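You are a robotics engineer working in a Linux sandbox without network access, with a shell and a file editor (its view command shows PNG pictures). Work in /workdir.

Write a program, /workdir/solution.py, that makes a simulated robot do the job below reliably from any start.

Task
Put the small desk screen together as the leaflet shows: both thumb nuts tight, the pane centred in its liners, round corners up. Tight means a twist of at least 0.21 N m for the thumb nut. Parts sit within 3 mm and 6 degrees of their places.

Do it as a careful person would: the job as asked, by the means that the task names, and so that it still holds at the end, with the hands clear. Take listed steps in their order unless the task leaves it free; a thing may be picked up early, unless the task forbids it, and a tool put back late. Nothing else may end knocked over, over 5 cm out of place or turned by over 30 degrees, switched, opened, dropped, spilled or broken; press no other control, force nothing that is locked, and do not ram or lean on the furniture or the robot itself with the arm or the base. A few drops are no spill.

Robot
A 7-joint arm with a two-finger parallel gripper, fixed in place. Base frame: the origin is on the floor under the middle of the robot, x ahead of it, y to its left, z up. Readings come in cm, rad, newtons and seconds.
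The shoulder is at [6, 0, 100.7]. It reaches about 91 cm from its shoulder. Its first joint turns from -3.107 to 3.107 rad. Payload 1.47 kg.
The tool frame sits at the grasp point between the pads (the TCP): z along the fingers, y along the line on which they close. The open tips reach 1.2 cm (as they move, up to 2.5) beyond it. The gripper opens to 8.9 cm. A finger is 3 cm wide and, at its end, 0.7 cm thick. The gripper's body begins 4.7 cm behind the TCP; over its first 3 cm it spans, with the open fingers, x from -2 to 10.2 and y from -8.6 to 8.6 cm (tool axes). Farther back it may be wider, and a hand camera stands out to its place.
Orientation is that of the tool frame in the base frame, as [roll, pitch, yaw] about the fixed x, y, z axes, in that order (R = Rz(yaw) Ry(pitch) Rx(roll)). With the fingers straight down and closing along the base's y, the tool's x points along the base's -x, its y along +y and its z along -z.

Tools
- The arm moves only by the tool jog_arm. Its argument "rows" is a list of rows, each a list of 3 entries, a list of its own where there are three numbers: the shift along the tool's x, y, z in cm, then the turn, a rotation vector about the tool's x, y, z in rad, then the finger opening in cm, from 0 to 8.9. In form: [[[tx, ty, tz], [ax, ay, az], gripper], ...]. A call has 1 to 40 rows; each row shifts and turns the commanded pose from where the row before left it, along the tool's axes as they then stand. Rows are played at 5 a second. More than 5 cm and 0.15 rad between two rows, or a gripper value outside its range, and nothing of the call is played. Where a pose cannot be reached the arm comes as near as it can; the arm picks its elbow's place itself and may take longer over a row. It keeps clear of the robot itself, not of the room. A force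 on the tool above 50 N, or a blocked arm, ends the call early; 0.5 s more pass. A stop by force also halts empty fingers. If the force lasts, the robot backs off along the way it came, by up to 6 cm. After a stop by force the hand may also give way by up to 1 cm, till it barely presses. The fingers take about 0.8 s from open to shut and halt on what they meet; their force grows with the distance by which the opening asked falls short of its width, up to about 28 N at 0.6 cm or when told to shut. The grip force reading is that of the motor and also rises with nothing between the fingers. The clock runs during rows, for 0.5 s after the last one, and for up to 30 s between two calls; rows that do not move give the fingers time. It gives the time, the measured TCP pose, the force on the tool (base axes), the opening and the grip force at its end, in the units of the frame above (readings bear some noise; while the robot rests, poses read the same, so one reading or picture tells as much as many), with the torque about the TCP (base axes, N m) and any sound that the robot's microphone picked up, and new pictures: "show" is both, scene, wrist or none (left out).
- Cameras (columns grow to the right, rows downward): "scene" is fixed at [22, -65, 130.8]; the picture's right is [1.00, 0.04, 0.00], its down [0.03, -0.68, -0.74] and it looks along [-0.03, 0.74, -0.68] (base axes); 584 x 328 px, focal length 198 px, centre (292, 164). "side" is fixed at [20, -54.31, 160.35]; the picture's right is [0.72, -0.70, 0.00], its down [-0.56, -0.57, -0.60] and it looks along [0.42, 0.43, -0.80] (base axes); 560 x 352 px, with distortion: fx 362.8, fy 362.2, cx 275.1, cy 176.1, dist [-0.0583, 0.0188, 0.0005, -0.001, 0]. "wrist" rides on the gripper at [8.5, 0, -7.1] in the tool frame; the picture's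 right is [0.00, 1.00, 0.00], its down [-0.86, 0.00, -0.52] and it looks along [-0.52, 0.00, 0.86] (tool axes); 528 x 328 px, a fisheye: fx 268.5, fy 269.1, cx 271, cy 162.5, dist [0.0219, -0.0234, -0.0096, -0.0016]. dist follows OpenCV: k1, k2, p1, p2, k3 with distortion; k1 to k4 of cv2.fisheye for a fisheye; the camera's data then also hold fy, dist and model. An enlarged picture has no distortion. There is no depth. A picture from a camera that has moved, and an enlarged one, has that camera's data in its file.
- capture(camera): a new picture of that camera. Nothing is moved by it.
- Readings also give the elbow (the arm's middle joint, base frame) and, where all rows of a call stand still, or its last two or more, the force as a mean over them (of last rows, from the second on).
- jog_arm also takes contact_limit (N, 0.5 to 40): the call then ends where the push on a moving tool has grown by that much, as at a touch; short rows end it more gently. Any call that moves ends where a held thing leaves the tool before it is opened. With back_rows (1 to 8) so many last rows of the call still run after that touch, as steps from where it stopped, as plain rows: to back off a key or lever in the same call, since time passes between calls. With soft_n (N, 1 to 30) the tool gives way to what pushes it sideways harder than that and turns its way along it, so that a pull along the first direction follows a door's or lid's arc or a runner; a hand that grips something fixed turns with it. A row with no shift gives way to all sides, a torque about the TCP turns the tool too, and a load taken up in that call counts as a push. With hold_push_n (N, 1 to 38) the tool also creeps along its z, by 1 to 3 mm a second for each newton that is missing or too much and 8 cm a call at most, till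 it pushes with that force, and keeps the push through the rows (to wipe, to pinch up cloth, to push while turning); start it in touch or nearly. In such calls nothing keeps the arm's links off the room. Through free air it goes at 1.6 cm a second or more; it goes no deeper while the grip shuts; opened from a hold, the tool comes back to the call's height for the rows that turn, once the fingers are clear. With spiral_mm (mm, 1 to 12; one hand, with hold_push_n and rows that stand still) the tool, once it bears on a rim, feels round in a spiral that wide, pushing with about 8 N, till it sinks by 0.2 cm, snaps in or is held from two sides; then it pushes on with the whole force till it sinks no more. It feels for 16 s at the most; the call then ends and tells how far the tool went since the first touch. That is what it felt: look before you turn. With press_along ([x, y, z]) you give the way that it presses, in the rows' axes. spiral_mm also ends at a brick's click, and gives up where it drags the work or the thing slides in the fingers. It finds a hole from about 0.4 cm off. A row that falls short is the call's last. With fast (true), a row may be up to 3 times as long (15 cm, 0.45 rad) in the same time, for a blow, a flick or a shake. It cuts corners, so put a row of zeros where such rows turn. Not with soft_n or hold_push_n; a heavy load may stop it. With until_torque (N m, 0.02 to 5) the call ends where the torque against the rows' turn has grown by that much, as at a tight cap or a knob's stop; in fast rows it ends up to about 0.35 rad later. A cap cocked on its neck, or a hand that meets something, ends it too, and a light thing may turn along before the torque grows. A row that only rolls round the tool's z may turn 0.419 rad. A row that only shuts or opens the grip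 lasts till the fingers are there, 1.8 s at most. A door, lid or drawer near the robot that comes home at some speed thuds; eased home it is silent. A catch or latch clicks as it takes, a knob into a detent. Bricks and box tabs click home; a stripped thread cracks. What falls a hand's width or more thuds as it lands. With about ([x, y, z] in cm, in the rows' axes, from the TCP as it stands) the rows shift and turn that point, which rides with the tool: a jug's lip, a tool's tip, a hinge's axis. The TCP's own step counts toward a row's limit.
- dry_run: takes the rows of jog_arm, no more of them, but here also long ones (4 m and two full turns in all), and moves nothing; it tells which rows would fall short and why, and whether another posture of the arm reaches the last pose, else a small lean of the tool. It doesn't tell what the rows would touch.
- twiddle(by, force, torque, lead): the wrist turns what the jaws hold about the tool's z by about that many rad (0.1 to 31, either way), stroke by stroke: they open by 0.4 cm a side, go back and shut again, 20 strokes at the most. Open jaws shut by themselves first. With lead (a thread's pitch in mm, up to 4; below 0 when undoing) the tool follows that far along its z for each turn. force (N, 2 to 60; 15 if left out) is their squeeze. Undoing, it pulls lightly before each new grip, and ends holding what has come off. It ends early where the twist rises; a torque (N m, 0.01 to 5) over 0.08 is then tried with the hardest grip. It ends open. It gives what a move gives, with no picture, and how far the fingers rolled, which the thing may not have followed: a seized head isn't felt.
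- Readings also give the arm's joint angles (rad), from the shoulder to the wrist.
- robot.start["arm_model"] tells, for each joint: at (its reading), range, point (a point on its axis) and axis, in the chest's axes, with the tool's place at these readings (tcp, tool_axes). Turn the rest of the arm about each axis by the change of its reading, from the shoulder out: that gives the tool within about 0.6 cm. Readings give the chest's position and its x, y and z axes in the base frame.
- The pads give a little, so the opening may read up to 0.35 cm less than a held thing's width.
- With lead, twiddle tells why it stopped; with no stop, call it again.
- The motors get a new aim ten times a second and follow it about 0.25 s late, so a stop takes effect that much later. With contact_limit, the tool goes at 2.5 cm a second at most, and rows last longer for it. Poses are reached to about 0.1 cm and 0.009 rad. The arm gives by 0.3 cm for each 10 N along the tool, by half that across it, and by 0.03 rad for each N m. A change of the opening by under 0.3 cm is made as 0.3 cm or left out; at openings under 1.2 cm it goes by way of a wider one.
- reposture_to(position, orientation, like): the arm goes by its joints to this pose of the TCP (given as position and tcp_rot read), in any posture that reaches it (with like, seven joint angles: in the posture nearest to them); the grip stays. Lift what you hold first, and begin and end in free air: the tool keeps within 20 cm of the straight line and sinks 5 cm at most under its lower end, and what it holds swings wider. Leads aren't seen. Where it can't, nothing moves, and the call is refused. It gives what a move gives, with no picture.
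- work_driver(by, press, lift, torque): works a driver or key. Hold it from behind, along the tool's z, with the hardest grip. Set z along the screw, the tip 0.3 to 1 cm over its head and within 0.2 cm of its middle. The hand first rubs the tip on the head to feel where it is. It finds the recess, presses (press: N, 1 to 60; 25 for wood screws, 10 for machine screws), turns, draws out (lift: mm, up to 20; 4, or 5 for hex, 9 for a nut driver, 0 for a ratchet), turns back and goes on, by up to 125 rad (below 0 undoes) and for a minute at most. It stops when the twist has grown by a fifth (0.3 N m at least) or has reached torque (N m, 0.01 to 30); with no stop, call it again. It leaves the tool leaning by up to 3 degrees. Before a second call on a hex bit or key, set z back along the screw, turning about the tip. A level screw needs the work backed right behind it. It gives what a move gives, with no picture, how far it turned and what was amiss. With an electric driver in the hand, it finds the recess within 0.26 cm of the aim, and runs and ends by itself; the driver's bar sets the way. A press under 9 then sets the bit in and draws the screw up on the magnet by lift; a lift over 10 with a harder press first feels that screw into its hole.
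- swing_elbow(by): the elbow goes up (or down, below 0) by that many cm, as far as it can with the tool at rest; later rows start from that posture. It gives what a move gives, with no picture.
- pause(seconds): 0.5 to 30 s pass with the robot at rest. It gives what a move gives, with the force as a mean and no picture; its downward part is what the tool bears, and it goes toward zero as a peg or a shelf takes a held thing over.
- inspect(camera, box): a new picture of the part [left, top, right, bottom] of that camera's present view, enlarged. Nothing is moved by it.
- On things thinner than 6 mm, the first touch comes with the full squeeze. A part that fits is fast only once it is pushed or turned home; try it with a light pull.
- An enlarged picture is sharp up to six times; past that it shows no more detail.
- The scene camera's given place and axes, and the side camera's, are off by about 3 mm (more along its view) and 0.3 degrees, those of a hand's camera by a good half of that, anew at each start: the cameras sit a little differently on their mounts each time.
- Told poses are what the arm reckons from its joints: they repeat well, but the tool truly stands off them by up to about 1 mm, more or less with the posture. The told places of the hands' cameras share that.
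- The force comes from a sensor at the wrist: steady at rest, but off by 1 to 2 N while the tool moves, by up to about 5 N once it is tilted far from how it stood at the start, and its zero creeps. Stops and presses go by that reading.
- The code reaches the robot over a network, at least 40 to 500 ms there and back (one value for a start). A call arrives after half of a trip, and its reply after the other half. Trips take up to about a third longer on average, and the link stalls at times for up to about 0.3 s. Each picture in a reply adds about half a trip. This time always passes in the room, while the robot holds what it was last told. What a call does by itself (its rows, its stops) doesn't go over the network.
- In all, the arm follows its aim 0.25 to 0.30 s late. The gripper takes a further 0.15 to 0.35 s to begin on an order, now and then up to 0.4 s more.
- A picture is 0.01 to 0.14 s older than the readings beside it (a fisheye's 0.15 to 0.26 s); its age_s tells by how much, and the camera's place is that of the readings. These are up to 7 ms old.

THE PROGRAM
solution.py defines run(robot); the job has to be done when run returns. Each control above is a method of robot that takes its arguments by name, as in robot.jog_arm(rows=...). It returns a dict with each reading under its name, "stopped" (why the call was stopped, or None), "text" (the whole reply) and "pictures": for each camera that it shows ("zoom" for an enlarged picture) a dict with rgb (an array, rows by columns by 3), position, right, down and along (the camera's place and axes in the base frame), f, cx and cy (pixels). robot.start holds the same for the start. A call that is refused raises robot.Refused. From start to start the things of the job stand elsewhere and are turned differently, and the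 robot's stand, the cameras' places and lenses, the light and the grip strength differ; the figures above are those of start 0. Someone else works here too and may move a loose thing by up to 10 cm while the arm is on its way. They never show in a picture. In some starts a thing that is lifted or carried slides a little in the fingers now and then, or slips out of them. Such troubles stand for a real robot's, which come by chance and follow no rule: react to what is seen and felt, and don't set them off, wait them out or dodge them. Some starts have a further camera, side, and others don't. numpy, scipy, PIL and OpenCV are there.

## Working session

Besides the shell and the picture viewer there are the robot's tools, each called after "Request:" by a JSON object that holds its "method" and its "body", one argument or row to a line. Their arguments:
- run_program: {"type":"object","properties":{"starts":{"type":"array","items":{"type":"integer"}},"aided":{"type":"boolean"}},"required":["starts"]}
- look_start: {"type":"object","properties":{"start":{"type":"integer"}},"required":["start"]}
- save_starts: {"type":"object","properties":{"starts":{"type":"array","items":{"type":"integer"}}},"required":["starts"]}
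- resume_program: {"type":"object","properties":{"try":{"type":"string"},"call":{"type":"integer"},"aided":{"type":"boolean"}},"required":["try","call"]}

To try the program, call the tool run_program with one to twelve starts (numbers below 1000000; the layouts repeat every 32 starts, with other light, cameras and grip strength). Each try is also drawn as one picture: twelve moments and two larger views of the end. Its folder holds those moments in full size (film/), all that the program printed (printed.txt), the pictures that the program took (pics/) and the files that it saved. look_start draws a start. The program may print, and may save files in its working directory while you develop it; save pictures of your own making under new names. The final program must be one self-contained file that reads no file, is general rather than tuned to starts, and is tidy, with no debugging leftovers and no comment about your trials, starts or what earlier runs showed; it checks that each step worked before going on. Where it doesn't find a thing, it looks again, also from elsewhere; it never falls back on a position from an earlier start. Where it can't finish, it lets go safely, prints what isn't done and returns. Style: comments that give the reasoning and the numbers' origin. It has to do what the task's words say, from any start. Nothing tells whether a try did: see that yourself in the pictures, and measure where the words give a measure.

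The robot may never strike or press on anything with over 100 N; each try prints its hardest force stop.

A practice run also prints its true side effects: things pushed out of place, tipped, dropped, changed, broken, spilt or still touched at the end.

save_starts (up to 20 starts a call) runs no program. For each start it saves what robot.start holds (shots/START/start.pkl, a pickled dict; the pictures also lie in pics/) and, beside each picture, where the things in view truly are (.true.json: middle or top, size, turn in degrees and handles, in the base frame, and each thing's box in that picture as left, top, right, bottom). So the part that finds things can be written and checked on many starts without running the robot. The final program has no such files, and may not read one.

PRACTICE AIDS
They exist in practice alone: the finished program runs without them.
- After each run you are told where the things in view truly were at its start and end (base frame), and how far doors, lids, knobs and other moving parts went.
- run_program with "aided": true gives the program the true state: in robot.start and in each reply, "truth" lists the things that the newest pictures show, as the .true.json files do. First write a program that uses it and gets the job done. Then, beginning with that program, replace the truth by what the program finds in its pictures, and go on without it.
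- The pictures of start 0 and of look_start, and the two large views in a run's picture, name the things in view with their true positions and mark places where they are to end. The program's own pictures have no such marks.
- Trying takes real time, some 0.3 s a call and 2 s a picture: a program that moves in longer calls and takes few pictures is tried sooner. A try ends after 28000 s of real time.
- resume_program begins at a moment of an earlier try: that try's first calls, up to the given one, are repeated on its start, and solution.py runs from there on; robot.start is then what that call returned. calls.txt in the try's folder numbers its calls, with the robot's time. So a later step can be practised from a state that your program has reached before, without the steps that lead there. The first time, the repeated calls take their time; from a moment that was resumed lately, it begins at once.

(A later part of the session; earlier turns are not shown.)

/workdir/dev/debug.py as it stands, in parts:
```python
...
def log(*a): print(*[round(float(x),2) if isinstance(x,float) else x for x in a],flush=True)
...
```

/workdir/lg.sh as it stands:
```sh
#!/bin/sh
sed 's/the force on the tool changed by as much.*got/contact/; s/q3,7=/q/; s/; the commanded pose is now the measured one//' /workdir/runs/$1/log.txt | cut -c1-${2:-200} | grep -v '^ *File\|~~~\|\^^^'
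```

Request:
{"method": "run_program", "body": {
  "starts": [0,8,9,10,11,12,13,14],
  "aided": true
}}

```text
start 0: the program ran to its end; ended at 174 s after 77 calls; force stops 0; side effects: screen clamp0 is still touched; picture: runs/017_start0/film.png
truly, at the start (base frame, cm): screen foot plate middle [67.2, -21.6, 76.5], turned -65.0 degrees; screen clamp middle [71.8, 20.1, 78.6], turned -84.0 degrees; clamp liner middle [61.8, 22.3, 77.6], turned -78.0 degrees; screen clamp middle [71.9, 11.1, 78.6], turned -95.0 degrees; clamp liner middle [61.8, 17.3, 77.6], turned -110.0 degrees; frosted pane middle [62.0, -48.5, 84.7], turned 4.0 degrees; thumb nut middle [61.9, 11.8, 76.2], turned -90.0 degrees; thumb nut middle [61.9, 6.6, 76.2], turned -90.0 degrees; parts tray middle [68.3, 14.3, 75.5], turned -90.0 degrees
truly, at the end (base frame, cm): screen foot plate middle [67.2, -21.6, 76.5], turned -65.0 degrees; screen clamp middle [66.1, -21.5, 101.0], turned 70.0 degrees; clamp liner middle [61.8, 22.3, 77.6], turned -78.0 degrees; screen clamp middle [62.8, -12.6, 79.0], turned -65.0 degrees; clamp liner middle [61.8, 17.3, 77.6], turned -110.0 degrees; frosted pane middle [62.0, -48.5, 84.7], turned 4.0 degrees; thumb nut middle [61.9, 11.8, 76.2], turned -90.0 degrees; thumb nut middle [61.9, 6.6, 76.2], turned -90.0 degrees; leaflet middle [91.7, -13.9, 88.3], turned -91.0 degrees; pane stand middle [62.0, -48.5, 77.2], turned -86.0 degrees; parts tray middle [68.3, 14.3, 75.5], turned -90.0 degrees
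truly, parts that move: spray trigger turns from 0 (shut) to 19 (open) degrees: -0 at the start, -0 to -0 on the way, -0 at the end; spray nozzle turns from 0 (shut) to 90 (open) degrees: 0 at the start, 0 to 0 on the way, 0 at the end

start 8: the program ran to its end; ended at 211 s after 72 calls; force stops 1, the hardest at 50 N; side effects: screen clamp0 is still touched; picture: runs/017_start8/film.png
truly, at the start (base frame, cm): screen foot plate middle [58.2, -23.0, 76.5], turned -135.0 degrees; screen clamp middle [59.9, 19.0, 78.6], turned -62.0 degrees; clamp liner middle [49.8, 17.3, 77.6], turned -56.0 degrees; screen clamp middle [63.3, 10.6, 78.6], turned -73.0 degrees; clamp liner middle [51.6, 12.7, 77.6], turned -88.0 degrees; frosted pane middle [61.2, -50.4, 84.7], turned -6.0 degrees; thumb nut middle [53.7, 7.6, 76.2], turned -68.0 degrees; thumb nut middle [55.7, 2.8, 76.2], turned -68.0 degrees; pane stand middle [61.2, -50.4, 77.2], turned -96.0 degrees
truly, at the end (base frame, cm): screen foot plate middle [56.0, -24.7, 76.5], turned -136.0 degrees; screen clamp middle [55.2, -34.0, 106.4], turned 156.0 degrees; clamp liner middle [49.8, 17.3, 77.6], turned -56.0 degrees; screen clamp middle [63.1, -17.6, 79.0], turned -136.0 degrees; clamp liner middle [51.6, 12.7, 77.6], turned -88.0 degrees; frosted pane middle [61.2, -50.4, 84.7], turned -6.0 degrees; thumb nut middle [53.7, 7.6, 76.2], turned -68.0 degrees; thumb nut middle [55.7, 2.8, 76.2], turned -68.0 degrees; pane stand middle [61.2, -50.4, 77.2], turned -96.0 degrees
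truly, parts that move: spray trigger turns from 0 (shut) to 19 (open) degrees: -0 at the start, -0 to -0 on the way, -0 at the end; spray nozzle turns from 0 (shut) to 90 (open) degrees: 0 at the start, 0 to 0 on the way, 0 at the end

start 9: the program ran to its end; ended at 508 s after 161 calls; force stops 0; side effects: screen nut1 is still touched; picture: runs/017_start9/film.png
truly, at the start (base frame, cm): screen foot plate middle [69.4, -16.2, 76.5], turned -105.0 degrees; screen clamp middle [69.1, 25.2, 78.6], turned -84.0 degrees; clamp liner middle [59.0, 27.5, 77.6], turned -78.0 degrees; screen clamp middle [69.1, 16.2, 78.6], turned -95.0 degrees; clamp liner middle [59.1, 22.5, 77.6], turned -110.0 degrees; frosted pane middle [61.6, -47.1, 84.7], turned -16.0 degrees; thumb nut middle [59.1, 17.0, 76.2], turned -90.0 degrees; thumb nut middle [59.1, 11.8, 76.2], turned -90.0 degrees; parts tray middle [65.6, 19.5, 75.5], turned -90.0 degrees
truly, at the end (base frame, cm): screen foot plate middle [69.4, -16.2, 76.5], turned -105.0 degrees; screen clamp middle [66.8, -25.7, 79.1], turned -106.0 degrees; clamp liner middle [59.0, 27.5, 77.6], turned -78.0 degrees; screen clamp middle [71.9, -6.5, 79.0], turned -105.0 degrees; clamp liner middle [59.1, 22.5, 77.6], turned -110.0 degrees; frosted pane middle [61.6, -47.1, 84.7], turned -16.0 degrees; thumb nut middle [68.7, -5.6, 77.4], turned 57.0 degrees; thumb nut middle [67.3, -15.6, 99.2], turned -109.0 degrees; leaflet middle [92.2, -14.6, 88.3], turned -91.0 degrees; pane stand middle [61.6, -47.1, 77.2], turned -106.0 degrees; parts tray middle [65.6, 19.5, 75.5], turned -90.0 degrees
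truly, parts that move: spray trigger turns from 0 (shut) to 19 (open) degrees: -0 at the start, -0 to -0 on the way, -0 at the end; spray nozzle turns from 0 (shut) to 90 (open) degrees: 0 at the start, 0 to 0 on the way, 0 at the end

start 10: the program ran to its end; ended at 204 s after 86 calls; force stops 0; side effects: none; picture: runs/017_start10/film.png
truly, at the start (base frame, cm): screen foot plate middle [59.7, -8.6, 76.5], turned -128.0 degrees; screen clamp middle [64.6, 31.1, 78.6], turned -82.0 degrees; clamp liner middle [54.5, 33.0, 77.6], turned -76.0 degrees; screen clamp middle [64.9, 22.1, 78.6], turned -93.0 degrees; clamp liner middle [54.7, 28.0, 77.6], turned -108.0 degrees; frosted pane middle [58.7, -42.1, 84.7], turned -8.0 degrees; thumb nut middle [54.8, 22.5, 76.2], turned -88.0 degrees; thumb nut middle [55.0, 17.3, 76.2], turned -88.0 degrees
truly, at the end (base frame, cm): screen foot plate middle [59.7, -8.6, 76.5], turned -128.0 degrees; screen clamp middle [53.4, -16.6, 79.1], turned -127.0 degrees; clamp liner middle [54.5, 33.0, 77.6], turned -76.0 degrees; screen clamp middle [65.8, -0.7, 79.0], turned -128.0 degrees; clamp liner middle [54.7, 28.0, 77.6], turned -108.0 degrees; frosted pane middle [58.7, -42.1, 84.7], turned -8.0 degrees; thumb nut middle [54.8, 22.5, 76.2], turned -88.0 degrees; thumb nut middle [55.0, 17.3, 76.2], turned -88.0 degrees; leaflet middle [86.9, -4.2, 88.3], turned -93.0 degrees; pane stand middle [58.7, -42.1, 77.2], turned -98.0 degrees; parts tray middle [61.2, 25.2, 75.5], turned -88.0 degrees
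truly, parts that move: spray trigger turns from 0 (shut) to 19 (open) degrees: -0 at the start, -0 to -0 on the way, -0 at the end; spray nozzle turns from 0 (shut) to 90 (open) degrees: 0 at the start, 0 to 0 on the way, 0 at the end

start 11: the program ran to its end; ended at 968 s after 286 calls; force stops 0; side effects: none; picture: runs/017_start11/film.png
truly, at the start (base frame, cm): screen foot plate middle [62.2, -12.5, 76.5], turned -74.0 degrees; screen clamp middle [64.5, 25.7, 78.6], turned -84.0 degrees; clamp liner middle [54.5, 28.0, 77.6], turned -78.0 degrees; screen clamp middle [64.5, 16.7, 78.6], turned -95.0 degrees; clamp liner middle [54.5, 23.0, 77.6], turned -110.0 degrees; frosted pane middle [56.4, -41.9, 84.7], turned 17.0 degrees; thumb nut middle [54.5, 17.5, 76.2], turned -90.0 degrees; thumb nut middle [54.5, 12.3, 76.2], turned -90.0 degrees; pane stand middle [56.4, -41.9, 77.2], turned -73.0 degrees
truly, at the end (base frame, cm): screen foot plate middle [62.0, -12.6, 76.5], turned -74.0 degrees; screen clamp middle [59.1, -2.9, 79.0], turned -74.0 degrees; clamp liner middle [61.5, -2.2, 80.8], turned 106.0 degrees; screen clamp middle [64.7, -22.3, 79.0], turned -74.0 degrees; clamp liner middle [67.1, -21.5, 80.8], turned 106.0 degrees; frosted pane middle [64.3, -11.8, 87.5], turned 106.0 degrees; thumb nut middle [61.5, -23.1, 77.4], turned 28.0 degrees; thumb nut middle [56.0, -3.9, 77.4], turned 92.0 degrees; pane stand middle [56.4, -41.9, 77.2], turned -73.0 degrees; leaflet middle [86.3, -4.8, 88.3], turned -86.0 degrees
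truly, parts that move: spray trigger turns from 0 (shut) to 19 (open) degrees: -0 at the start, -0 to -0 on the way, -0 at the end; spray nozzle turns from 0 (shut) to 90 (open) degrees: 0 at the start, 0 to 0 on the way, 0 at the end

start 12: the program ran to its end; ended at 961 s after 294 calls; force stops 0; side effects: none; picture: runs/017_start12/film.png
truly, at the start (base frame, cm): screen foot plate middle [69.4, -14.9, 76.5], turned -98.0 degrees; screen clamp middle [71.5, 26.3, 78.6], turned -83.0 degrees; clamp liner middle [61.5, 28.4, 77.6], turned -77.0 degrees; screen clamp middle [71.6, 17.2, 78.6], turned -94.0 degrees; clamp liner middle [61.5, 23.4, 77.6], turned -109.0 degrees; frosted pane middle [58.6, -45.8, 84.7], turned -2.0 degrees; thumb nut middle [61.6, 17.9, 76.2], turned -89.0 degrees; thumb nut middle [61.7, 12.7, 76.2], turned -89.0 degrees; parts tray middle [68.1, 20.5, 75.5], turned -89.0 degrees
truly, at the end (base frame, cm): screen foot plate middle [69.3, -14.9, 76.5], turned -98.0 degrees; screen clamp middle [67.8, -24.8, 79.0], turned -99.0 degrees; clamp liner middle [73.1, -5.3, 80.8], turned 82.0 degrees; screen clamp middle [70.6, -5.0, 79.0], turned -98.0 degrees; clamp liner middle [70.3, -25.2, 80.8], turned 82.0 degrees; frosted pane middle [71.7, -15.2, 87.5], turned -98.0 degrees; thumb nut middle [67.4, -4.5, 77.4], turned 66.0 degrees; thumb nut middle [64.5, -24.3, 77.4], turned 41.0 degrees; leaflet middle [92.7, -13.6, 88.3], turned -86.0 degrees; pane stand middle [58.6, -45.8, 77.2], turned -92.0 degrees
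truly, parts that move: spray trigger turns from 0 (shut) to 19 (open) degrees: -0 at the start, -0 to -0 on the way, -0 at the end; spray nozzle turns from 0 (shut) to 90 (open) degrees: 0 at the start, 0 to 0 on the way, 0 at the end

start 13: the program ran to its end; ended at 220 s after 90 calls; force stops 0; side effects: none; picture: runs/017_start13/film.png
truly, at the start (base frame, cm): screen foot plate middle [59.5, -7.1, 76.5], turned 123.0 degrees; screen clamp middle [63.4, 31.6, 78.6], turned -86.0 degrees; clamp liner middle [53.5, 34.2, 77.6], turned -80.0 degrees; screen clamp middle [63.1, 22.5, 78.6], turned -97.0 degrees; clamp liner middle [53.3, 29.2, 77.6], turned -112.0 degrees; frosted pane middle [59.2, -38.8, 84.7], turned 13.0 degrees; thumb nut middle [53.2, 23.7, 76.2], turned -92.0 degrees; thumb nut middle [53.0, 18.5, 76.2], turned -92.0 degrees; parts tray middle [59.7, 25.9, 75.5], turned -92.0 degrees
truly, at the end (base frame, cm): screen foot plate middle [59.5, -7.1, 76.5], turned 124.0 degrees; screen clamp middle [66.2, -10.6, 79.0], turned 31.0 degrees; clamp liner middle [53.5, 34.2, 77.6], turned -80.0 degrees; screen clamp middle [64.8, -15.5, 79.6], turned 124.0 degrees; clamp liner middle [53.3, 29.2, 77.6], turned -112.0 degrees; frosted pane middle [59.2, -38.8, 84.7], turned 13.0 degrees; thumb nut middle [53.2, 23.7, 76.2], turned -92.0 degrees; thumb nut middle [53.0, 18.5, 76.2], turned -92.0 degrees; leaflet middle [86.6, -4.6, 88.3], turned -93.0 degrees; pane stand middle [59.2, -38.8, 77.2], turned -77.0 degrees; parts tray middle [59.7, 25.9, 75.5], turned -92.0 degrees
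truly, parts that move: spray trigger turns from 0 (shut) to 19 (open) degrees: -0 at the start, -0 to -0 on the way, -0 at the end; spray nozzle turns from 0 (shut) to 90 (open) degrees: 0 at the start, 0 to 0 on the way, 0 at the end

start 14: the program ran to its end; ended at 634 s after 216 calls; force stops 0; side effects: none; picture: runs/017_start14/film.png
truly, at the start (base frame, cm): screen foot plate middle [61.2, -3.0, 76.5], turned -70.0 degrees; screen clamp middle [66.2, 36.1, 78.6], turned -83.0 degrees; clamp liner middle [56.2, 38.2, 77.6], turned -77.0 degrees; screen clamp middle [66.4, 27.1, 78.6], turned -94.0 degrees; clamp liner middle [56.3, 33.2, 77.6], turned -109.0 degrees; frosted pane middle [56.1, -36.9, 84.7], turned -6.0 degrees; thumb nut middle [56.4, 27.7, 76.2], turned -89.0 degrees; thumb nut middle [56.5, 22.5, 76.2], turned -89.0 degrees; parts tray middle [62.8, 30.3, 75.5], turned -89.0 degrees
truly, at the end (base frame, cm): screen foot plate middle [61.2, -3.0, 76.5], turned -70.0 degrees; screen clamp middle [57.6, 6.3, 79.0], turned -70.0 degrees; clamp liner middle [56.2, 38.2, 77.6], turned -77.0 degrees; screen clamp middle [64.7, -12.5, 79.0], turned -69.0 degrees; clamp liner middle [56.3, 33.2, 77.6], turned -109.0 degrees; frosted pane middle [56.1, -36.9, 84.7], turned -6.0 degrees; thumb nut middle [54.5, 5.2, 77.4], turned 94.0 degrees; thumb nut middle [47.6, 15.3, 75.8], turned -66.0 degrees; leaflet middle [87.4, -0.1, 88.3], turned -89.0 degrees; parts tray middle [62.8, 30.3, 75.5], turned -89.0 degrees; pane stand middle [56.1, -36.9, 77.2], turned -96.0 degrees
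truly, parts that move: spray trigger turns from 0 (shut) to 19 (open) degrees: -0 at the start, -0 to -0 on the way, -0 at the end; spray nozzle turns from 0 (shut) to 90 (open) degrees: 0 at the start, 0 to 0 on the way, 0 at the end
```

```bash
cd /workdir; cat > tr.sh <<'E'
#!/bin/sh
# tr.sh RUN [before] [width]: the log round each trouble
sed 's/the force on the tool changed by as much.*got/contact/; s/q3,7=/q/; s/; the commanded pose is now the measured one//; s/ | joint angles.*chest axes: \[\[[^|]*//' /workdir/runs/$1/log.txt | grep -v '^ *File\|~~~\|\^^^\|twid' | grep -m${4:-2} -B${2:-8} -A1 'Trouble\|Error' | cut -c1-${3:-230}
E
chmod +x tr.sh; for s in 0 8 9 ; do echo "=== $s"; ./tr.sh 017_start$s 14; done
```

```text
=== 0
  #29 jog_ n=2 {'contact_limit': 8} t=75.2 p=[64.92, -11.56, 82.82] F=[0.3, 0.2, -1.4] T=[-0.01, 0.03, 0.02] w=3.29 g=28.2 q-1.0,2.1 
  #31 jog_ n=23 {'contact_limit': 4} t=81.5 p=[64.97, -11.6, 79.8] F=[0.1, -0.3, 0.1] T=[0.04, -0.05, 0.01] w=3.29 g=28.0 q-1.0,2.0 ["stopped in row 23: contact"]
TOUCH left 0.08 [-0.1 -0.3  1.6]
FIT 15 placed clamp [59.78, -14.18, 75.75] yaw -64.9 lean 1.0 share 0.94 n 447
   PLACED off [0.05, 0.11, -0.02] yaw -0.1 lean 1.1
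FIT 16 clamp clamp [68.43, 19.49, 75.38] yaw -83.3 lean 0.1 share 0.94 n 416
  #41 jog_ n=14 {'contact_limit': 6} t=104.5 p=[73.7, 20.09, 79.39] F=[0.1, -0.1, 0.2] T=[0.01, 0.01, 0.01] w=4.55 g=0.1 q0.1,-2.9 
FIT 17 held clamp [68.41, 19.39, 75.37] yaw -83.4 lean 0.4 share 0.93 n 317
   in hand change [0.   0.09 0.01] [-0.25  0.21 -0.09]
FIT 18 at_foot plate foot plate [67.08, -21.88, 75.04] yaw -64.9 lean 0.1 share 0.85 n 372
FIT 19 at_foot plate foot plate [67.08, -21.88, 75.04] yaw -64.9 lean 0.1 share 0.85 n 372
   vs expected [0.12, 0.04, -0.16] yaw -0.1 lean 0.2
FIT 20 held clamp [68.52, -32.6, 78.84] yaw -64.8 lean 4.3 share 0.90 n 323
   in hand change [-0.21 -0.   -0.19] [0.11 4.31 0.24]
Trouble: a pose is out of reach
t: 123.9 | position: [73.17, -30.34, 83.46] | tcp_rot: [3.14, 0.138, -2.702] | wrist_force: [0.3, -0.5, -1.7] | wrist_torque: [0.08, 0.04, 0.02] | width: 3.29 | grip_force: 27.6
FIT 21 foot plate foot plate [67.15, -21.67, 75.14] yaw -64.8 lean 0.1 share 0.96 n 509
FIT 22 at_foot plate foot plate [67.02, -21.85, 75.2] yaw -64.8 lean 0.1 share 0.68 n 425
FIT 23 at_foot plate foot plate [67.02, -21.85, 75.2] yaw -64.8 lean 0.1 share 0.68 n 425
   vs expected [0.11, -0.19, 0.06] yaw 0.0 lean 0.1
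Trouble: the foot plate is not where it was
t: 143.9 | position: [72.68, -28.6, 83.52] | tcp_rot: [3.138, 0.065, -2.696] | wrist_force: [0.3, 0.0, -1.4] | wrist_torque: [0.01, 0.03, 0.01] | width: 3.29 | grip_force: 27.6
=== 8
FIT 10 clamp clamp [60.29, 9.62, 75.08] yaw -72.8 lean 0.2 share 0.85 n 439
  #17 jog_ n=14 {'contact_limit': 6} t=53.0 p=[65.7, 11.28, 78.98] F=[-0.2, -0.1, 0.0] T=[0.01, -0.03, 0.0] w=4.53 g=0.1 q-0.1,3.0 
FIT 11 held clamp [60.31, 9.57, 75.05] yaw -73.1 lean 0.6 share 0.77 n 343
   in hand change [-0.02  0.06  0.02] [-0.28  0.58 -0.17]
FIT 12 at_foot plate foot plate [58.25, -23.1, 74.86] yaw -134.8 lean 0.2 share 0.95 n 490
FIT 13 at_foot plate foot plate [58.25, -23.1, 74.86] yaw -134.8 lean 0.2 share 0.95 n 490
   vs expected [0.33, 0.1, 0.21] yaw -0.2 lean 0.1
FIT 14 held clamp [60.52, -15.7, 78.75] yaw -134.8 lean 1.1 share 0.86 n 343
   in hand change [ 0.04 -0.    0.  ] [-0.16 -1.03 -0.08]
  #29 jog_ n=2 {'contact_limit': 8} t=74.1 p=[66.91, -17.56, 82.36] F=[-0.5, -0.2, -1.5] T=[0.02, -0.08, 0.0] w=3.32 g=28.2 q0.7,-2.3 
  #31 jog_ n=23 {'contact_limit': 4} t=79.8 p=[67.01, -17.55, 79.73] F=[-0.5, -0.6, 0.3] T=[0.09, -0.06, 0.03] w=3.32 g=27.4 q0.7,-2.3 ["stopped in row 20: contact"]
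TOUCH left 0.4 [-0.2 -0.3  1.9]
FIT 15 placed clamp [63.05, -13.7, 75.59] yaw -134.5 lean 2.2 share 0.68 n 470
   PLACED off [-0.06, 0.18, 0.13] yaw 0.3 lean 2.3
Trouble: the clamp does not lie flat between its ribs
t: 82.7 | position: [66.99, -17.57, 86.21] | tcp_rot: [3.131, 0.007, 2.363] | wrist_force: [-0.2, -0.4, 0.0] | wrist_torque: [0.07, -0.03, 0.0] | width: 4.28 | grip_force: 0.2
FIT 17 foot plate foot plate [58.24, -22.93, 74.83] yaw -134.7 lean 0.1 share 0.83 n 676
FIT 18 clamp clamp [56.99, 17.56, 75.16] yaw -62.1 lean 0.1 share 0.85 n 705
FIT 18 clamp clamp [67.86, 22.76, 74.95] yaw 140.4 lean 0.0 share 0.28 n 627
FIT 19 thumb nut thumb nut [55.7, 2.91, 75.13] yaw 0.8 lean 0.0 share 0.87 n 187
FIT 19 thumb nut thumb nut [53.74, 7.72, 75.14] yaw -0.0 lean 0.0 share 0.85 n 177
FIT 20 liner liner [49.69, 17.48, 74.85] yaw 125.0 lean 0.1 share 0.88 n 385
FIT 20 liner liner [51.56, 12.8, 74.75] yaw 92.2 lean 0.2 share 0.82 n 185
FIT 21 clamp clamp [57.15, 17.42, 75.08] yaw -61.9 lean 0.2 share 0.83 n 440
  #47 jog_ n=13 {'contact_limit': 6} t=116.9 p=[62.14, 20.1, 79.03] F=[-0.3, -0.4, -0.1] T=[0.06, -0.04, 0.01] w=4.5 g=0.0 q0.0,3.0 
FIT 22 held clamp [57.17, 17.35, 75.06] yaw -62.2 lean 0.7 share 0.81 n 337
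   in hand change [-0.03  0.03  0.02] [-0.28  0.29 -0.19]
  #55 jog_ n=4  t=134.1 p=[66.87, -17.18, 84.13] F=[0.2, -0.2, -1.6] T=[0.09, -0.02, 0.01] w=3.29 g=27.9 q0.8,-2.4 ['stops so far: 1, the hardest at 50 N', 'stopped in row 4: the force on the tool passed its limit at 50 N (the rea
Trouble: a move was stopped: stopped in row 4: the force on the tool passed its limit at 50 N (the readings are from after the stop)
t: 134.1 | position: [66.87, -17.18, 84.13] | tcp_rot: [3.093, 0.016, 2.39] | wrist_force: [0.2, -0.2, -1.6] | wrist_torque: [0.09, -0.02, 0.01] | width: 3.29 | grip_force: 27.9| stops so far: 1, the hardest at 50 N | stopped in r
=== 9
  #75 jog_ n=10 {'contact_limit': 8} t=149.1 p=[68.79, -5.65, 81.68] F=[-0.1, 0.5, -0.6] T=[-0.06, -0.01, 0.01] w=2.81 g=28.2 q-0.1,-3.0 
  #77 jog_ n=12 {'contact_limit': 4} t=152.1 p=[68.75, -5.65, 80.91] F=[-0.6, 0.7, -0.5] T=[-0.07, -0.01, 0.0] w=2.81 g=28.0 q-0.1,-3.0 ["stopped in row 7: contact"]
TOUCH left 0.66 [-0.4  0.4  0. ]
  #78 jog_ n=8 {'contact_limit': 4} t=153.8 p=[68.7, -5.59, 80.38] F=[-0.3, 0.4, 0.2] T=[0.03, 0.02, 0.02] w=2.81 g=27.9 q-0.1,-3.0 ["stopped in row 6: contact"]
TOUCH left 0.13 [-0.1  0.1  0.7]
FIT 29 placed thumb nut [68.72, -5.7, 76.67] yaw -105.0 lean 0.0 share 0.95 n 186
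   PLACED off [-0.08, -0.12, 0.15] yaw 0.0 lean 0.2
FIT 30 thumb nut thumb nut [59.26, 11.85, 75.46] yaw 5.3 lean 0.2 share 0.97 n 186
  #131 jog_ n=8 {'contact_limit': 6} t=440.2 p=[59.22, 11.85, 78.56] F=[0.2, -0.7, 0.1] T=[0.12, 0.02, 0.02] w=4.03 g=0.2 q0.1,0.2 
FIT 31 held thumb nut [59.25, 11.92, 75.48] yaw 5.3 lean 0.2 share 0.98 n 137
   in hand change [0.18 0.14 0.06] [-0.12  0.07 -0.04]
FIT 32 at_clamp clamp [63.6, -25.13, 76.11] yaw -105.9 lean 0.4 share 0.50 n 399
FIT 33 at_clamp clamp [63.6, -25.13, 76.11] yaw -105.9 lean 0.4 share 0.50 n 399
   vs expected [0.0, 0.06, 0.31] yaw -0.7 lean 0.1
Trouble: the clamp is not where it was
t: 453.8 | position: [62.54, -27.79, 86.13] | tcp_rot: [-3.135, -0.002, 2.876] | wrist_force: [-0.2, -0.4, -0.2] | wrist_torque: [0.07, -0.03, 0.02] | width: 2.81 | grip_force: 28.0
FIT 34 foot plate foot plate [69.66, -16.02, 75.22] yaw -105.0 lean 0.2 share 0.89 n 1394
FIT 35 at_clamp clamp [63.62, -25.14, 76.07] yaw -104.7 lean 0.3 share 0.53 n 420
FIT 36 at_clamp clamp [63.62, -25.14, 76.07] yaw -104.7 lean 0.3 share 0.53 n 420
   vs expected [0.37, -0.09, 0.2] yaw 0.2 lean 0.1
Trouble: the clamp is not where it was
t: 475.3 | position: [62.91, -27.49, 86.12] | tcp_rot: [-3.142, 0.0, 2.883] | wrist_force: [0.0, -0.4, -0.5] | wrist_torque: [0.09, -0.01, 0.02] | width: 2.81 | grip_force: 27.8
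```

```bash
cd /workdir && for s in 10 13 14; do echo "=== $s"; ./tr.sh 017_start$s 13 330 1; done; grep -h Trouble runs/017_start1[12]/log.txt
```

```text
=== 10
  #48 jog_ n=14 {'contact_limit': 6} t=125.4 p=[65.02, 25.16, 79.38] F=[0.0, -0.1, 0.0] T=[0.01, -0.01, 0.0] w=4.52 g=0.0 q-0.1,-2.6 
FIT 21 held clamp [59.37, 25.97, 75.41] yaw -99.3 lean 0.5 share 0.89 n 336
   in hand change [-0.05  0.01  0.02] [-0.17  0.47 -0.12]
FIT 22 at_foot plate foot plate [59.62, -8.64, 75.22] yaw -127.8 lean 0.2 share 0.98 n 499
FIT 23 at_foot plate foot plate [59.62, -8.64, 75.22] yaw -127.8 lean 0.2 share 0.98 n 499
   vs expected [-0.02, -0.08, 0.03] yaw 0.0 lean 0.3
FIT 24 held clamp [48.7, -17.31, 79.32] yaw -127.6 lean 0.5 share 0.88 n 337
   in hand change [ 0.02  0.   -0.01] [-0.09 -0.57  0.02]
  #59 jog_ n=2 {'contact_limit': 8} t=141.9 p=[55.4, -17.94, 82.79] F=[0.1, 0.1, -1.9] T=[-0.02, 0.02, 0.01] w=3.27 g=28.0 q-0.4,-3.0 
  #61 jog_ n=23 {'contact_limit': 4} t=148.6 p=[55.42, -17.9, 80.1] F=[0.2, 0.2, 0.1] T=[0.03, 0.07, 0.01] w=3.27 g=27.7 q-0.3,-3.0 ["stopped in row 21: contact"]
TOUCH left 0.32 [ 0.2 -0.1  1.6]
FIT 25 placed clamp [50.96, -14.53, 75.93] yaw -126.8 lean 2.3 share 0.68 n 485
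   PLACED off [-0.04, 0.17, 0.14] yaw 1.0 lean 2.2
Trouble: the clamp does not lie flat between its ribs
t: 152.0 | position: [55.39, -17.8, 86.57] | tcp_rot: [3.131, 0.005, 2.484] | wrist_force: [0.3, 0.1, -0.1] | wrist_torque: [-0.01, 0.04, 0.01] | width: 4.26 | grip_force: 0.1
=== 13
  #19 jog_ n=14 {'contact_limit': 6} t=68.3 p=[65.65, 31.75, 79.33] F=[0.4, 0.2, 0.0] T=[-0.03, 0.05, 0.0] w=4.48 g=0.1 q0.1,-2.7 
FIT 12 held clamp [60.0, 31.35, 75.31] yaw -86.1 lean 1.0 share 0.93 n 353
   in hand change [-0.07 -0.03  0.07] [-0.09  1.01  0.08]
FIT 13 at_foot plate foot plate [59.65, -6.77, 75.09] yaw 123.3 lean 0.2 share 0.96 n 500
FIT 14 at_foot plate foot plate [59.65, -6.77, 75.09] yaw 123.3 lean 0.2 share 0.96 n 500
   vs expected [0.11, 0.07, -0.2] yaw -0.1 lean 0.2
FIT 15 held clamp [66.15, -10.2, 79.49] yaw 123.6 lean 1.4 share 0.96 n 349
   in hand change [ 0.06 -0.   -0.06] [ 0.07 -1.24  0.06]
  #30 jog_ n=3 {'contact_limit': 8} t=87.6 p=[63.18, -16.46, 82.78] F=[0.3, 0.1, -1.5] T=[-0.03, 0.06, 0.0] w=3.28 g=27.4 q-0.4,-1.0 
  #35 jog_ n=23 {'contact_limit': 4} t=98.5 p=[63.14, -16.48, 80.09] F=[1.5, -1.1, -2.0] T=[-0.09, 0.07, -0.08] w=3.28 g=27.7 q-0.4,-1.0 ["stopped in row 20: contact"]
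TOUCH left 0.38 [ 1.  -1.3 -0.5]
FIT 16 placed clamp [67.98, -13.23, 75.88] yaw 123.1 lean 2.2 share 0.73 n 478
   PLACED off [0.03, -0.03, 0.18] yaw -0.2 lean 2.3
Trouble: the clamp does not lie flat between its ribs
t: 101.9 | position: [63.18, -16.42, 86.65] | tcp_rot: [-3.142, -0.003, 0.576] | wrist_force: [0.4, 0.0, -0.2] | wrist_torque: [-0.01, 0.06, 0.0] | width: 4.24 | grip_force: 0.0
=== 14
FIT 5 pane pane [56.01, -36.91, 75.95] yaw 174.5 lean 0.1 share 0.78 n 293
FIT 6 pane pane [56.05, -37.03, 75.97] yaw 174.5 lean 0.1 share 0.87 n 250
FIT 7 clamp clamp [63.15, 27.44, 75.29] yaw -94.0 lean 0.0 share 0.86 n 598
FIT 7 clamp clamp [63.01, 35.82, 75.3] yaw -83.1 lean 0.0 share 0.86 n 704
FIT 8 thumb nut thumb nut [56.45, 27.81, 75.35] yaw -0.0 lean 0.0 share 0.91 n 177
FIT 8 thumb nut thumb nut [56.54, 22.63, 75.31] yaw -6.6 lean 0.0 share 0.90 n 186
FIT 9 liner liner [56.26, 33.32, 75.01] yaw 71.2 lean 0.1 share 0.83 n 168
FIT 9 liner liner [56.2, 38.34, 75.07] yaw 103.7 lean 0.0 share 0.81 n 385
FIT 10 clamp clamp [63.32, 27.29, 75.28] yaw -94.2 lean 0.1 share 0.87 n 439
  #17 jog_ n=14 {'contact_limit': 6} t=50.8 p=[69.05, 26.84, 79.24] F=[0.1, 0.1, -0.2] T=[-0.02, 0.01, 0.0] w=4.47 g=0.0 q0.4,-2.5 
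FIT 11 held clamp [63.35, 27.26, 75.23] yaw -94.2 lean 2.0 share 0.81 n 361
   in hand change [-0.08  0.03  0.14] [0.01 1.91 0.  ]
  #20 jog_ n=5  t=54.1 p=[69.04, 26.92, 88.84] F=[-0.1, 0.0, 0.1] T=[-0.01, 0.0, 0.0] w=0.0 g=20.2 q0.4,-2.5 ['stopped in row 5: the held thing left the tool']
Trouble: a move was stopped: stopped in row 5: the held thing left the tool
t: 54.1 | position: [69.04, 26.92, 88.84] | tcp_rot: [3.136, 0.002, 3.072] | wrist_force: [-0.1, 0.0, 0.1] | wrist_torque: [-0.01, 0.0, 0.0] | width: 0.0 | grip_force: 20.2| stopped in row 5: the held thing left the tool
```

```bash
cd /workdir && ./lg.sh 017_start14 200 | grep -v twid | sed -n '/^Trouble/,$p' | grep -v 'vs exp' | cut -c1-170 | head -90; echo; ./lg.sh 017_start13 200 | grep -v twid | sed -n '/^Trouble/,$p' | grep -v 'vs exp' | cut -c1-170 | head -40
```

```text
Trouble: a move was stopped: stopped in row 5: the held thing left the tool
t: 54.1 | position: [69.04, 26.92, 88.84] | tcp_rot: [3.136, 0.002, 3.072] | wrist_force: [-0.1, 0.0, 0.1] | wrist_torque: [-0.01, 0.0, 0.0] | width: 0.0 | grip_force: 20
FIT 13 foot plate foot plate [61.3, -2.94, 74.83] yaw -69.9 lean 0.3 share 0.88 n 674
FIT 14 clamp clamp [63.05, 35.83, 75.22] yaw -83.2 lean 0.0 share 0.87 n 711
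FIT 14 clamp clamp [64.05, 27.44, 75.25] yaw -96.8 lean 0.1 share 0.87 n 712
FIT 15 thumb nut thumb nut [56.42, 27.8, 75.15] yaw -0.0 lean 0.0 share 0.91 n 177
FIT 15 thumb nut thumb nut [56.55, 22.6, 75.19] yaw -5.2 lean 0.0 share 0.91 n 186
FIT 16 liner liner [56.17, 38.41, 74.86] yaw 103.8 lean 0.1 share 0.88 n 385
FIT 16 liner liner [56.26, 33.33, 74.88] yaw 71.1 lean 0.1 share 0.81 n 170
FIT 17 clamp clamp [62.24, 35.76, 74.65] yaw -87.4 lean 0.1 share 0.23 n 440
FIT 18 clamp clamp [60.48, 32.42, 75.3] yaw -85.9 lean 0.1 share 0.95 n 438
FIT 18 clamp clamp [64.0, 27.47, 75.27] yaw -96.7 lean 0.1 share 0.87 n 703
FIT 19 thumb nut thumb nut [56.39, 27.81, 75.15] yaw -0.0 lean 0.0 share 0.91 n 177
FIT 19 thumb nut thumb nut [56.51, 22.62, 75.21] yaw 4.4 lean 0.0 share 0.90 n 187
FIT 20 liner liner [56.13, 38.41, 74.91] yaw 104.0 lean 0.0 share 0.85 n 384
FIT 20 liner liner [56.19, 33.36, 74.82] yaw 71.2 lean 0.1 share 0.82 n 174
FIT 21 clamp clamp [60.68, 32.27, 75.29] yaw -86.0 lean 0.2 share 0.88 n 426
  #40 jog_ n=13 {'contact_limit': 6} t=109.3 p=[66.09, 32.65, 79.23] F=[0.1, -0.2, 0.0] T=[0.03, 0.01, 0.0] w=4.47 g=0.1 q0.4,-2.5 
FIT 22 held clamp [60.68, 32.25, 75.31] yaw -86.1 lean 0.1 share 0.91 n 331
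   in hand change [ 0.   -0.    0.02] [-0.09 -0.13 -0.01]
  #43 jog_ n=5  t=113.0 p=[66.11, 32.7, 88.59] F=[0.0, -0.1, -0.2] T=[0.02, 0.0, 0.0] w=0.0 g=19.9 q0.5,-2.5 ['stopped in row 5: the held thing left the tool']
Trouble: a move was stopped: stopped in row 5: the held thing left the tool
t: 113.0 | position: [66.11, 32.7, 88.59] | tcp_rot: [3.138, 0.106, -3.075] | wrist_force: [0.0, -0.1, -0.2] | wrist_torque: [0.02, 0.0, 0.0] | width: 0.0 | grip_force: 1
FIT 24 foot plate foot plate [61.31, -2.97, 74.8] yaw -69.9 lean 0.3 share 0.88 n 669
FIT 25 clamp clamp [62.93, 32.68, 75.29] yaw -84.5 lean 0.1 share 0.94 n 572
FIT 25 clamp clamp [64.02, 27.46, 75.29] yaw -96.8 lean 0.1 share 0.85 n 707
FIT 26 thumb nut thumb nut [56.5, 22.6, 75.14] yaw 1.1 lean 0.0 share 0.91 n 187
FIT 26 thumb nut thumb nut [56.38, 27.82, 75.12] yaw -0.0 lean 0.0 share 0.91 n 177
FIT 27 liner liner [56.13, 38.44, 74.86] yaw 103.5 lean 0.0 share 0.85 n 385
FIT 27 liner liner [56.21, 33.37, 74.85] yaw 71.2 lean 0.1 share 0.83 n 174
FIT 28 clamp clamp [63.07, 32.53, 75.26] yaw -84.6 lean 0.2 share 0.83 n 442
  #57 jog_ n=13 {'contact_limit': 6} t=148.4 p=[68.77, 33.01, 79.24] F=[-0.1, 0.0, 0.0] T=[0.0, -0.02, 0.0] w=4.45 g=0.0 q0.5,-2.6 
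FIT 29 held clamp [63.1, 32.46, 75.26] yaw -84.7 lean 0.5 share 0.83 n 349
   in hand change [-0.    0.03  0.02] [-0.02  0.42 -0.17]
FIT 30 at_foot plate foot plate [61.42, -3.01, 74.98] yaw -69.8 lean 0.3 share 0.95 n 495
FIT 31 at_foot plate foot plate [61.42, -3.01, 74.98] yaw -69.8 lean 0.3 share 0.95 n 495
FIT 32 held clamp [55.88, 1.99, 78.9] yaw -69.9 lean 0.4 share 0.88 n 348
   in hand change [-0.01 -0.    0.01] [ 0.04 -0.11  0.02]
  #69 jog_ n=2 {'contact_limit': 8} t=171.0 p=[60.14, 7.13, 82.61] F=[0.1, -0.2, -1.7] T=[0.04, 0.0, 0.0] w=3.27 g=28.4 q-0.5,2.7 
  #74 jog_ n=23 {'contact_limit': 4} t=181.0 p=[60.18, 7.27, 79.67] F=[-0.2, -0.2, 0.1] T=[0.03, -0.05, 0.0] w=3.27 g=28.1 q-0.5,2.7 ["stopped in row 23: contact"]
TOUCH left 0.07 [-0.2 -0.1  1.7]
FIT 33 placed clamp [54.8, 5.19, 75.67] yaw -69.9 lean 1.1 share 0.88 n 449
   PLACED off [0.01, 0.0, 0.04] yaw -0.1 lean 1.1
FIT 34 clamp clamp [64.2, 27.28, 75.25] yaw -96.7 lean 0.1 share 0.87 n 439
  #84 jog_ n=13 {'contact_limit': 6} t=203.3 p=[69.86, 26.58, 79.2] F=[-0.3, -0.1, -0.1] T=[0.02, -0.04, 0.0] w=4.55 g=0.0 q0.5,-2.4 
FIT 35 held clamp [64.22, 27.22, 75.22] yaw -96.9 lean 2.7 share 0.77 n 371
   in hand change [-0.17  0.06  0.22] [-0.02  2.68 -0.07]
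FIT 36 at_foot plate foot plate [61.43, -3.06, 74.94] yaw -69.8 lean 0.1 share 0.85 n 408
FIT 37 at_foot plate foot plate [61.43, -3.06, 74.94] yaw -69.8 lean 0.1 share 0.85 n 408
FIT 38 held clamp [62.9, -16.97, 79.12] yaw -69.6 lean 2.3 share 0.95 n 352
   in hand change [ 0.11 -0.   -0.13] [ 0.01 -2.51 -0.05]
  #96 jog_ n=2 {'contact_limit': 8} t=225.0 p=[67.15, -11.56, 82.45] F=[0.2, -0.2, -1.6] T=[0.04, 0.02, 0.0] w=3.27 g=27.9 q-0.5,2.4 
  #101 jog_ n=23 {'contact_limit': 4} t=234.8 p=[67.17, -11.56, 79.64] F=[-0.6, 0.1, -0.1] T=[0.04, -0.05, -0.01] w=3.27 g=27.7 q-0.5,2.4 ["stopped in row 21: contact"]
TOUCH left 0.21 [-0.5 -0.1  1.6]
FIT 39 placed clamp [61.83, -13.63, 75.7] yaw -69.4 lean 0.9 share 0.92 n 451
   PLACED off [0.06, 0.11, 0.15] yaw 0.4 lean 1.0
FIT 40 thumb nut thumb nut [56.48, 22.62, 75.32] yaw 1.1 lean 0.0 share 0.94 n 186
  #110 jog_ n=8 {'contact_limit': 6} t=250.0 p=[56.52, 22.66, 78.37] F=[-0.1, 0.2, 0.1] T=[-0.02, -0.01, 0.0] w=3.95 g=0.1 q0.0,0.4 
FIT 41 held thumb nut [56.53, 22.77, 75.32] yaw 1.1 lean 0.4 share 0.98 n 133
   in hand change [ 0.18  0.05 -0.  ] [-0.13 -0.19 -0.03]
  #114 jog_ n=26  t=258.3 p=[53.9, 9.86, 87.61] F=[-0.2, 0.0, -0.1] T=[0.0, -0.03, 0.0] w=0.0 g=22.8 q-0.3,2.6 ['stopped in row 22: the held thing left the tool']
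Trouble: a move was stopped: stopped in row 22: the held thing left the tool
t: 258.3 | position: [53.9, 9.86, 87.61] | tcp_rot: [3.14, 0.003, -2.437] | wrist_force: [-0.2, 0.0, -0.1] | wrist_torque: [0.0, -0.03, 0.0] | width: 0.0 | grip_force: 22
FIT 43 foot plate foot plate [61.3, -2.85, 75.01] yaw -69.8 lean 0.1 share 0.88 n 1408
FIT 44 thumb nut thumb nut [56.43, 27.84, 75.32] yaw -0.0 lean 0.0 share 0.92 n 177
FIT 44 thumb nut thumb nut [55.83, 37.76, 75.3] yaw 1.8 lean 0.0 share 0.55 n 186
FIT 45 liner liner [56.24, 33.35, 74.95] yaw 70.9 lean 0.1 share 0.82 n 171
FIT 45 liner liner [56.18, 38.39, 75.04] yaw 104.2 lean 0.1 share 0.82 n 385
FIT 46 thumb nut thumb nut [56.38, 27.84, 75.33] yaw -0.0 lean 0.0 share 0.94 n 186
  #128 jog_ n=9 {'contact_limit': 6} t=286.4 p=[56.39, 27.82, 78.38] F=[-0.3, -0.3, 0.1] T=[0.04, -0.04, 0.0] w=4.05 g=0.0 q0.1,0.6 
FIT 47 held thumb nut [56.4, 27.95, 75.35] yaw -0.0 lean 0.5 share 1.00 n 133
   in hand change [ 0.18 -0.01  0.01] [-0.19 -0.31  0.04]
FIT 48 at_clamp clamp [54.81, 5.21, 75.71] yaw -69.8 lean 0.1 share 0.79 n 409
FIT 49 at_clamp clamp [54.81, 5.21, 75.71] yaw -69.8 lean 0.1 share 0.79 n 409
FIT 50 at_stud stud [54.81, 5.21, 75.74] yaw -69.8 lean 0.1 share 0.87 n 150
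FIT 51 at_stud stud [54.81, 5.21, 75.74] yaw -69.8 lean 0.1 share 0.87 n 150
FIT 52 held thumb nut [55.72, 2.47, 82.86] yaw -69.8 lean 0.4 share 0.96 n 133
   in hand change [ 0.01  0.   -0.  ] [ 0.09 -0.36  0.06]
  #139 jog_ n=10 {'contact_limit': 8} t=303.1 p=[54.55, 5.13, 81.84] F=[0.1, 0.1, -0.4] T=[-0.03, 0.02, 0.0] w=2.8 g=28.2 q-0.3,2.8 
  #144 jog_ n=12 {'contact_limit': 4} t=310.5 p=[54.57, 5.17, 80.33] F=[-0.2, 0.1, 0.0] T=[-0.03, 0.05, 0.0] w=2.8 g=28.0 q-0.3,2.8 ["stopped in row 10: contact"]
TOUCH left -0.01 [-0.3  0.4  0.3]
FIT 53 placed thumb nut [54.69, 5.3, 76.56] yaw -69.8 lean 0.2 share 0.90 n 186
   PLACED off [-0.13, -0.08, 0.05] yaw 0.0 lean 0.3
FIT 54 thumb nut thumb nut [55.73, 33.73, 75.03] yaw 0.0 lean 0.0 share 0.59 n 178
FIT 55 liner liner [56.16, 38.4, 74.99] yaw 103.7 lean 0.1 share 0.86 n 384
FIT 55 liner liner [56.22, 33.36, 74.92] yaw 71.1 lean 0.1 share 0.85 n 175
Trouble: no thumb nut was found
t: 597.0 | position: [59.58, 28.46, 94.83] | tcp_rot: [-3.142, -0.546, 0.485] | wrist_force: [0.2, -0.7, -0.2] | wrist_torque: [0.08, 0.02, 0.05] | width: 8.88 | grip_for
FIT 57 foot plate foot plate [61.29, -2.87, 75.0] yaw -69.7 lean 0.2 share 0.89 n 1458
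FIT 58 thumb nut thumb nut [55.54, 37.92, 75.25] yaw 0.9 lean 0.0 share 0.66 n 187

Trouble: the clamp does not lie flat between its ribs
t: 101.9 | position: [63.18, -16.42, 86.65] | tcp_rot: [-3.142, -0.003, 0.576] | wrist_force: [0.4, 0.0, -0.2] | wrist_torque: [-0.01, 0.06, 0.0] | width: 4.24 | grip_for
FIT 18 foot plate foot plate [59.73, -6.81, 75.25] yaw 123.4 lean 0.2 share 0.94 n 674
FIT 19 clamp clamp [59.99, 23.26, 75.39] yaw -97.1 lean 0.1 share 0.91 n 620
FIT 19 clamp clamp [59.5, 16.97, 75.54] yaw -7.0 lean 0.0 share 0.37 n 400
FIT 20 thumb nut thumb nut [53.1, 18.8, 75.4] yaw 1.2 lean 0.0 share 0.94 n 186
FIT 20 thumb nut thumb nut [53.28, 24.0, 75.35] yaw 0.0 lean 0.0 share 0.94 n 177
FIT 21 liner liner [53.63, 34.52, 75.3] yaw 100.3 lean 0.1 share 0.88 n 380
FIT 21 liner liner [53.44, 29.5, 75.28] yaw 68.0 lean 0.0 share 0.83 n 164
FIT 22 clamp clamp [59.66, 22.99, 75.32] yaw -97.2 lean 0.1 share 0.92 n 453
  #51 jog_ n=14 {'contact_limit': 6} t=137.1 p=[65.23, 22.32, 79.36] F=[0.4, 0.0, -0.2] T=[-0.02, 0.06, 0.01] w=4.48 g=0.1 q0.0,-2.6 
FIT 23 held clamp [59.68, 23.01, 75.29] yaw -97.2 lean 0.5 share 0.90 n 339
   in hand change [-0.02 -0.06  0.  ] [-0.26  0.49 -0.01]
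FIT 24 at_foot plate foot plate [59.63, -6.76, 75.09] yaw 123.4 lean 0.2 share 0.83 n 474
FIT 25 at_foot plate foot plate [59.63, -6.76, 75.09] yaw 123.4 lean 0.2 share 0.83 n 474
FIT 26 held clamp [66.27, -11.21, 79.45] yaw 120.9 lean 1.8 share 0.73 n 355
   in hand change [-0.03 -0.03  0.44] [ 0.47  1.22 -0.92]
  #62 jog_ n=4 {'contact_limit': 8} t=155.5 p=[63.24, -16.34, 82.29] F=[0.3, 0.0, -1.8] T=[0.0, 0.05, 0.01] w=3.32 g=27.7 q-0.5,-1.1 
  #66 jog_ n=23 {'contact_limit': 4} t=162.5 p=[63.24, -16.38, 81.25] F=[0.3, -0.2, -1.0] T=[0.01, 0.03, 0.0] w=3.32 g=28.2 q-0.5,-1.1 ["stopped in row 9: contact"]
TOUCH left 2.06 [ 0.  -0.1  0.6]
  #67 jog_ n=18 {'contact_limit': 4} t=164.2 p=[63.21, -16.37, 81.17] F=[0.3, -0.1, -1.4] T=[0.01, 0.06, 0.01] w=3.32 g=27.6 q-0.5,-1.1 ["stopped in row 4: contact"]
TOUCH left 1.98 [0.  0.  0.2]
  #68 jog_ n=10 {'hold_push_n': 8, 'spiral_mm': 3, 'press_along': [-0.03998933418663416, 0.003589772127812061, 0.9991936582501812]} t=167.8 p=[63.21, -16.47, 79.98] F=[0.
SPIRAL left [ 0.04 -0.12  0.79] [ 2.65 -4.02  0.23]
  #70 jog_ n=12 {'contact_limit': 6} t=171.8 p=[63.4, -16.33, 80.28] F=[0.3, 0.0, -1.7] T=[-0.01, 0.06, 0.01] w=3.36 g=27.7 q-0.5,-1.1 ["stopped in row 8: contact"]
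TOUCH left 1.09 [ 0.   0.1 -0.1]
  #71 jog_ n=10 {'hold_push_n': 8, 'spiral_mm': 3, 'press_along': [-0.032994010826119816, -0.003590689843152815, 0.9994490993522662]} t=182.4 p=[63.25, -16.54, 79.53] F=[
SPIRAL left [ 0.08 -0.19  0.34] [-0.61  0.35  0.23]
  #73 jog_ n=9 {'contact_limit': 6} t=185.9 p=[63.28, -16.6, 79.56] F=[0.2, -0.1, -0.1] T=[-0.05, 0.1, 0.0] w=3.32 g=27.8 q-0.5,-1.1 ["stopped in row 6: contact"]
TOUCH left 0.37 [-0.1  0.   1.5]
FIT 27 placed clamp [67.97, -13.22, 76.68] yaw 124.0 lean 5.0 share 0.90 n 422
   PLACED off [0.02, -0.03, 0.98] yaw 0.7 lean 4.8
Trouble: the clamp does not lie flat between its ribs
t: 189.4 | position: [63.24, -16.61, 86.04] | tcp_rot: [-3.138, -0.031, 0.599] | wrist_force: [0.4, 0.1, 0.0] | wrist_torque: [-0.02, 0.06, 0.01] | width: 4.28 | grip_for
FIT 29 foot plate foot plate [59.75, -6.81, 75.27] yaw 123.4 lean 0.2 share 0.91 n 675
FIT 30 clamp clamp [48.57, 31.78, 75.53] yaw -63.4 lean 0.0 share 0.39 n 830
FIT 30 clamp clamp [62.37, 12.56, 75.44] yaw -91.5 lean 0.0 share 0.35 n 593
FIT 31 thumb nut thumb nut [53.27, 24.03, 75.36] yaw 0.0 lean 0.0 share 0.96 n 178
FIT 31 thumb nut thumb nut [53.11, 18.84, 75.39] yaw -5.8 lean 0.0 share 0.94 n 186
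FIT 32 liner liner [53.63, 34.55, 75.32] yaw 100.3 lean 0.0 share 0.89 n 384
```

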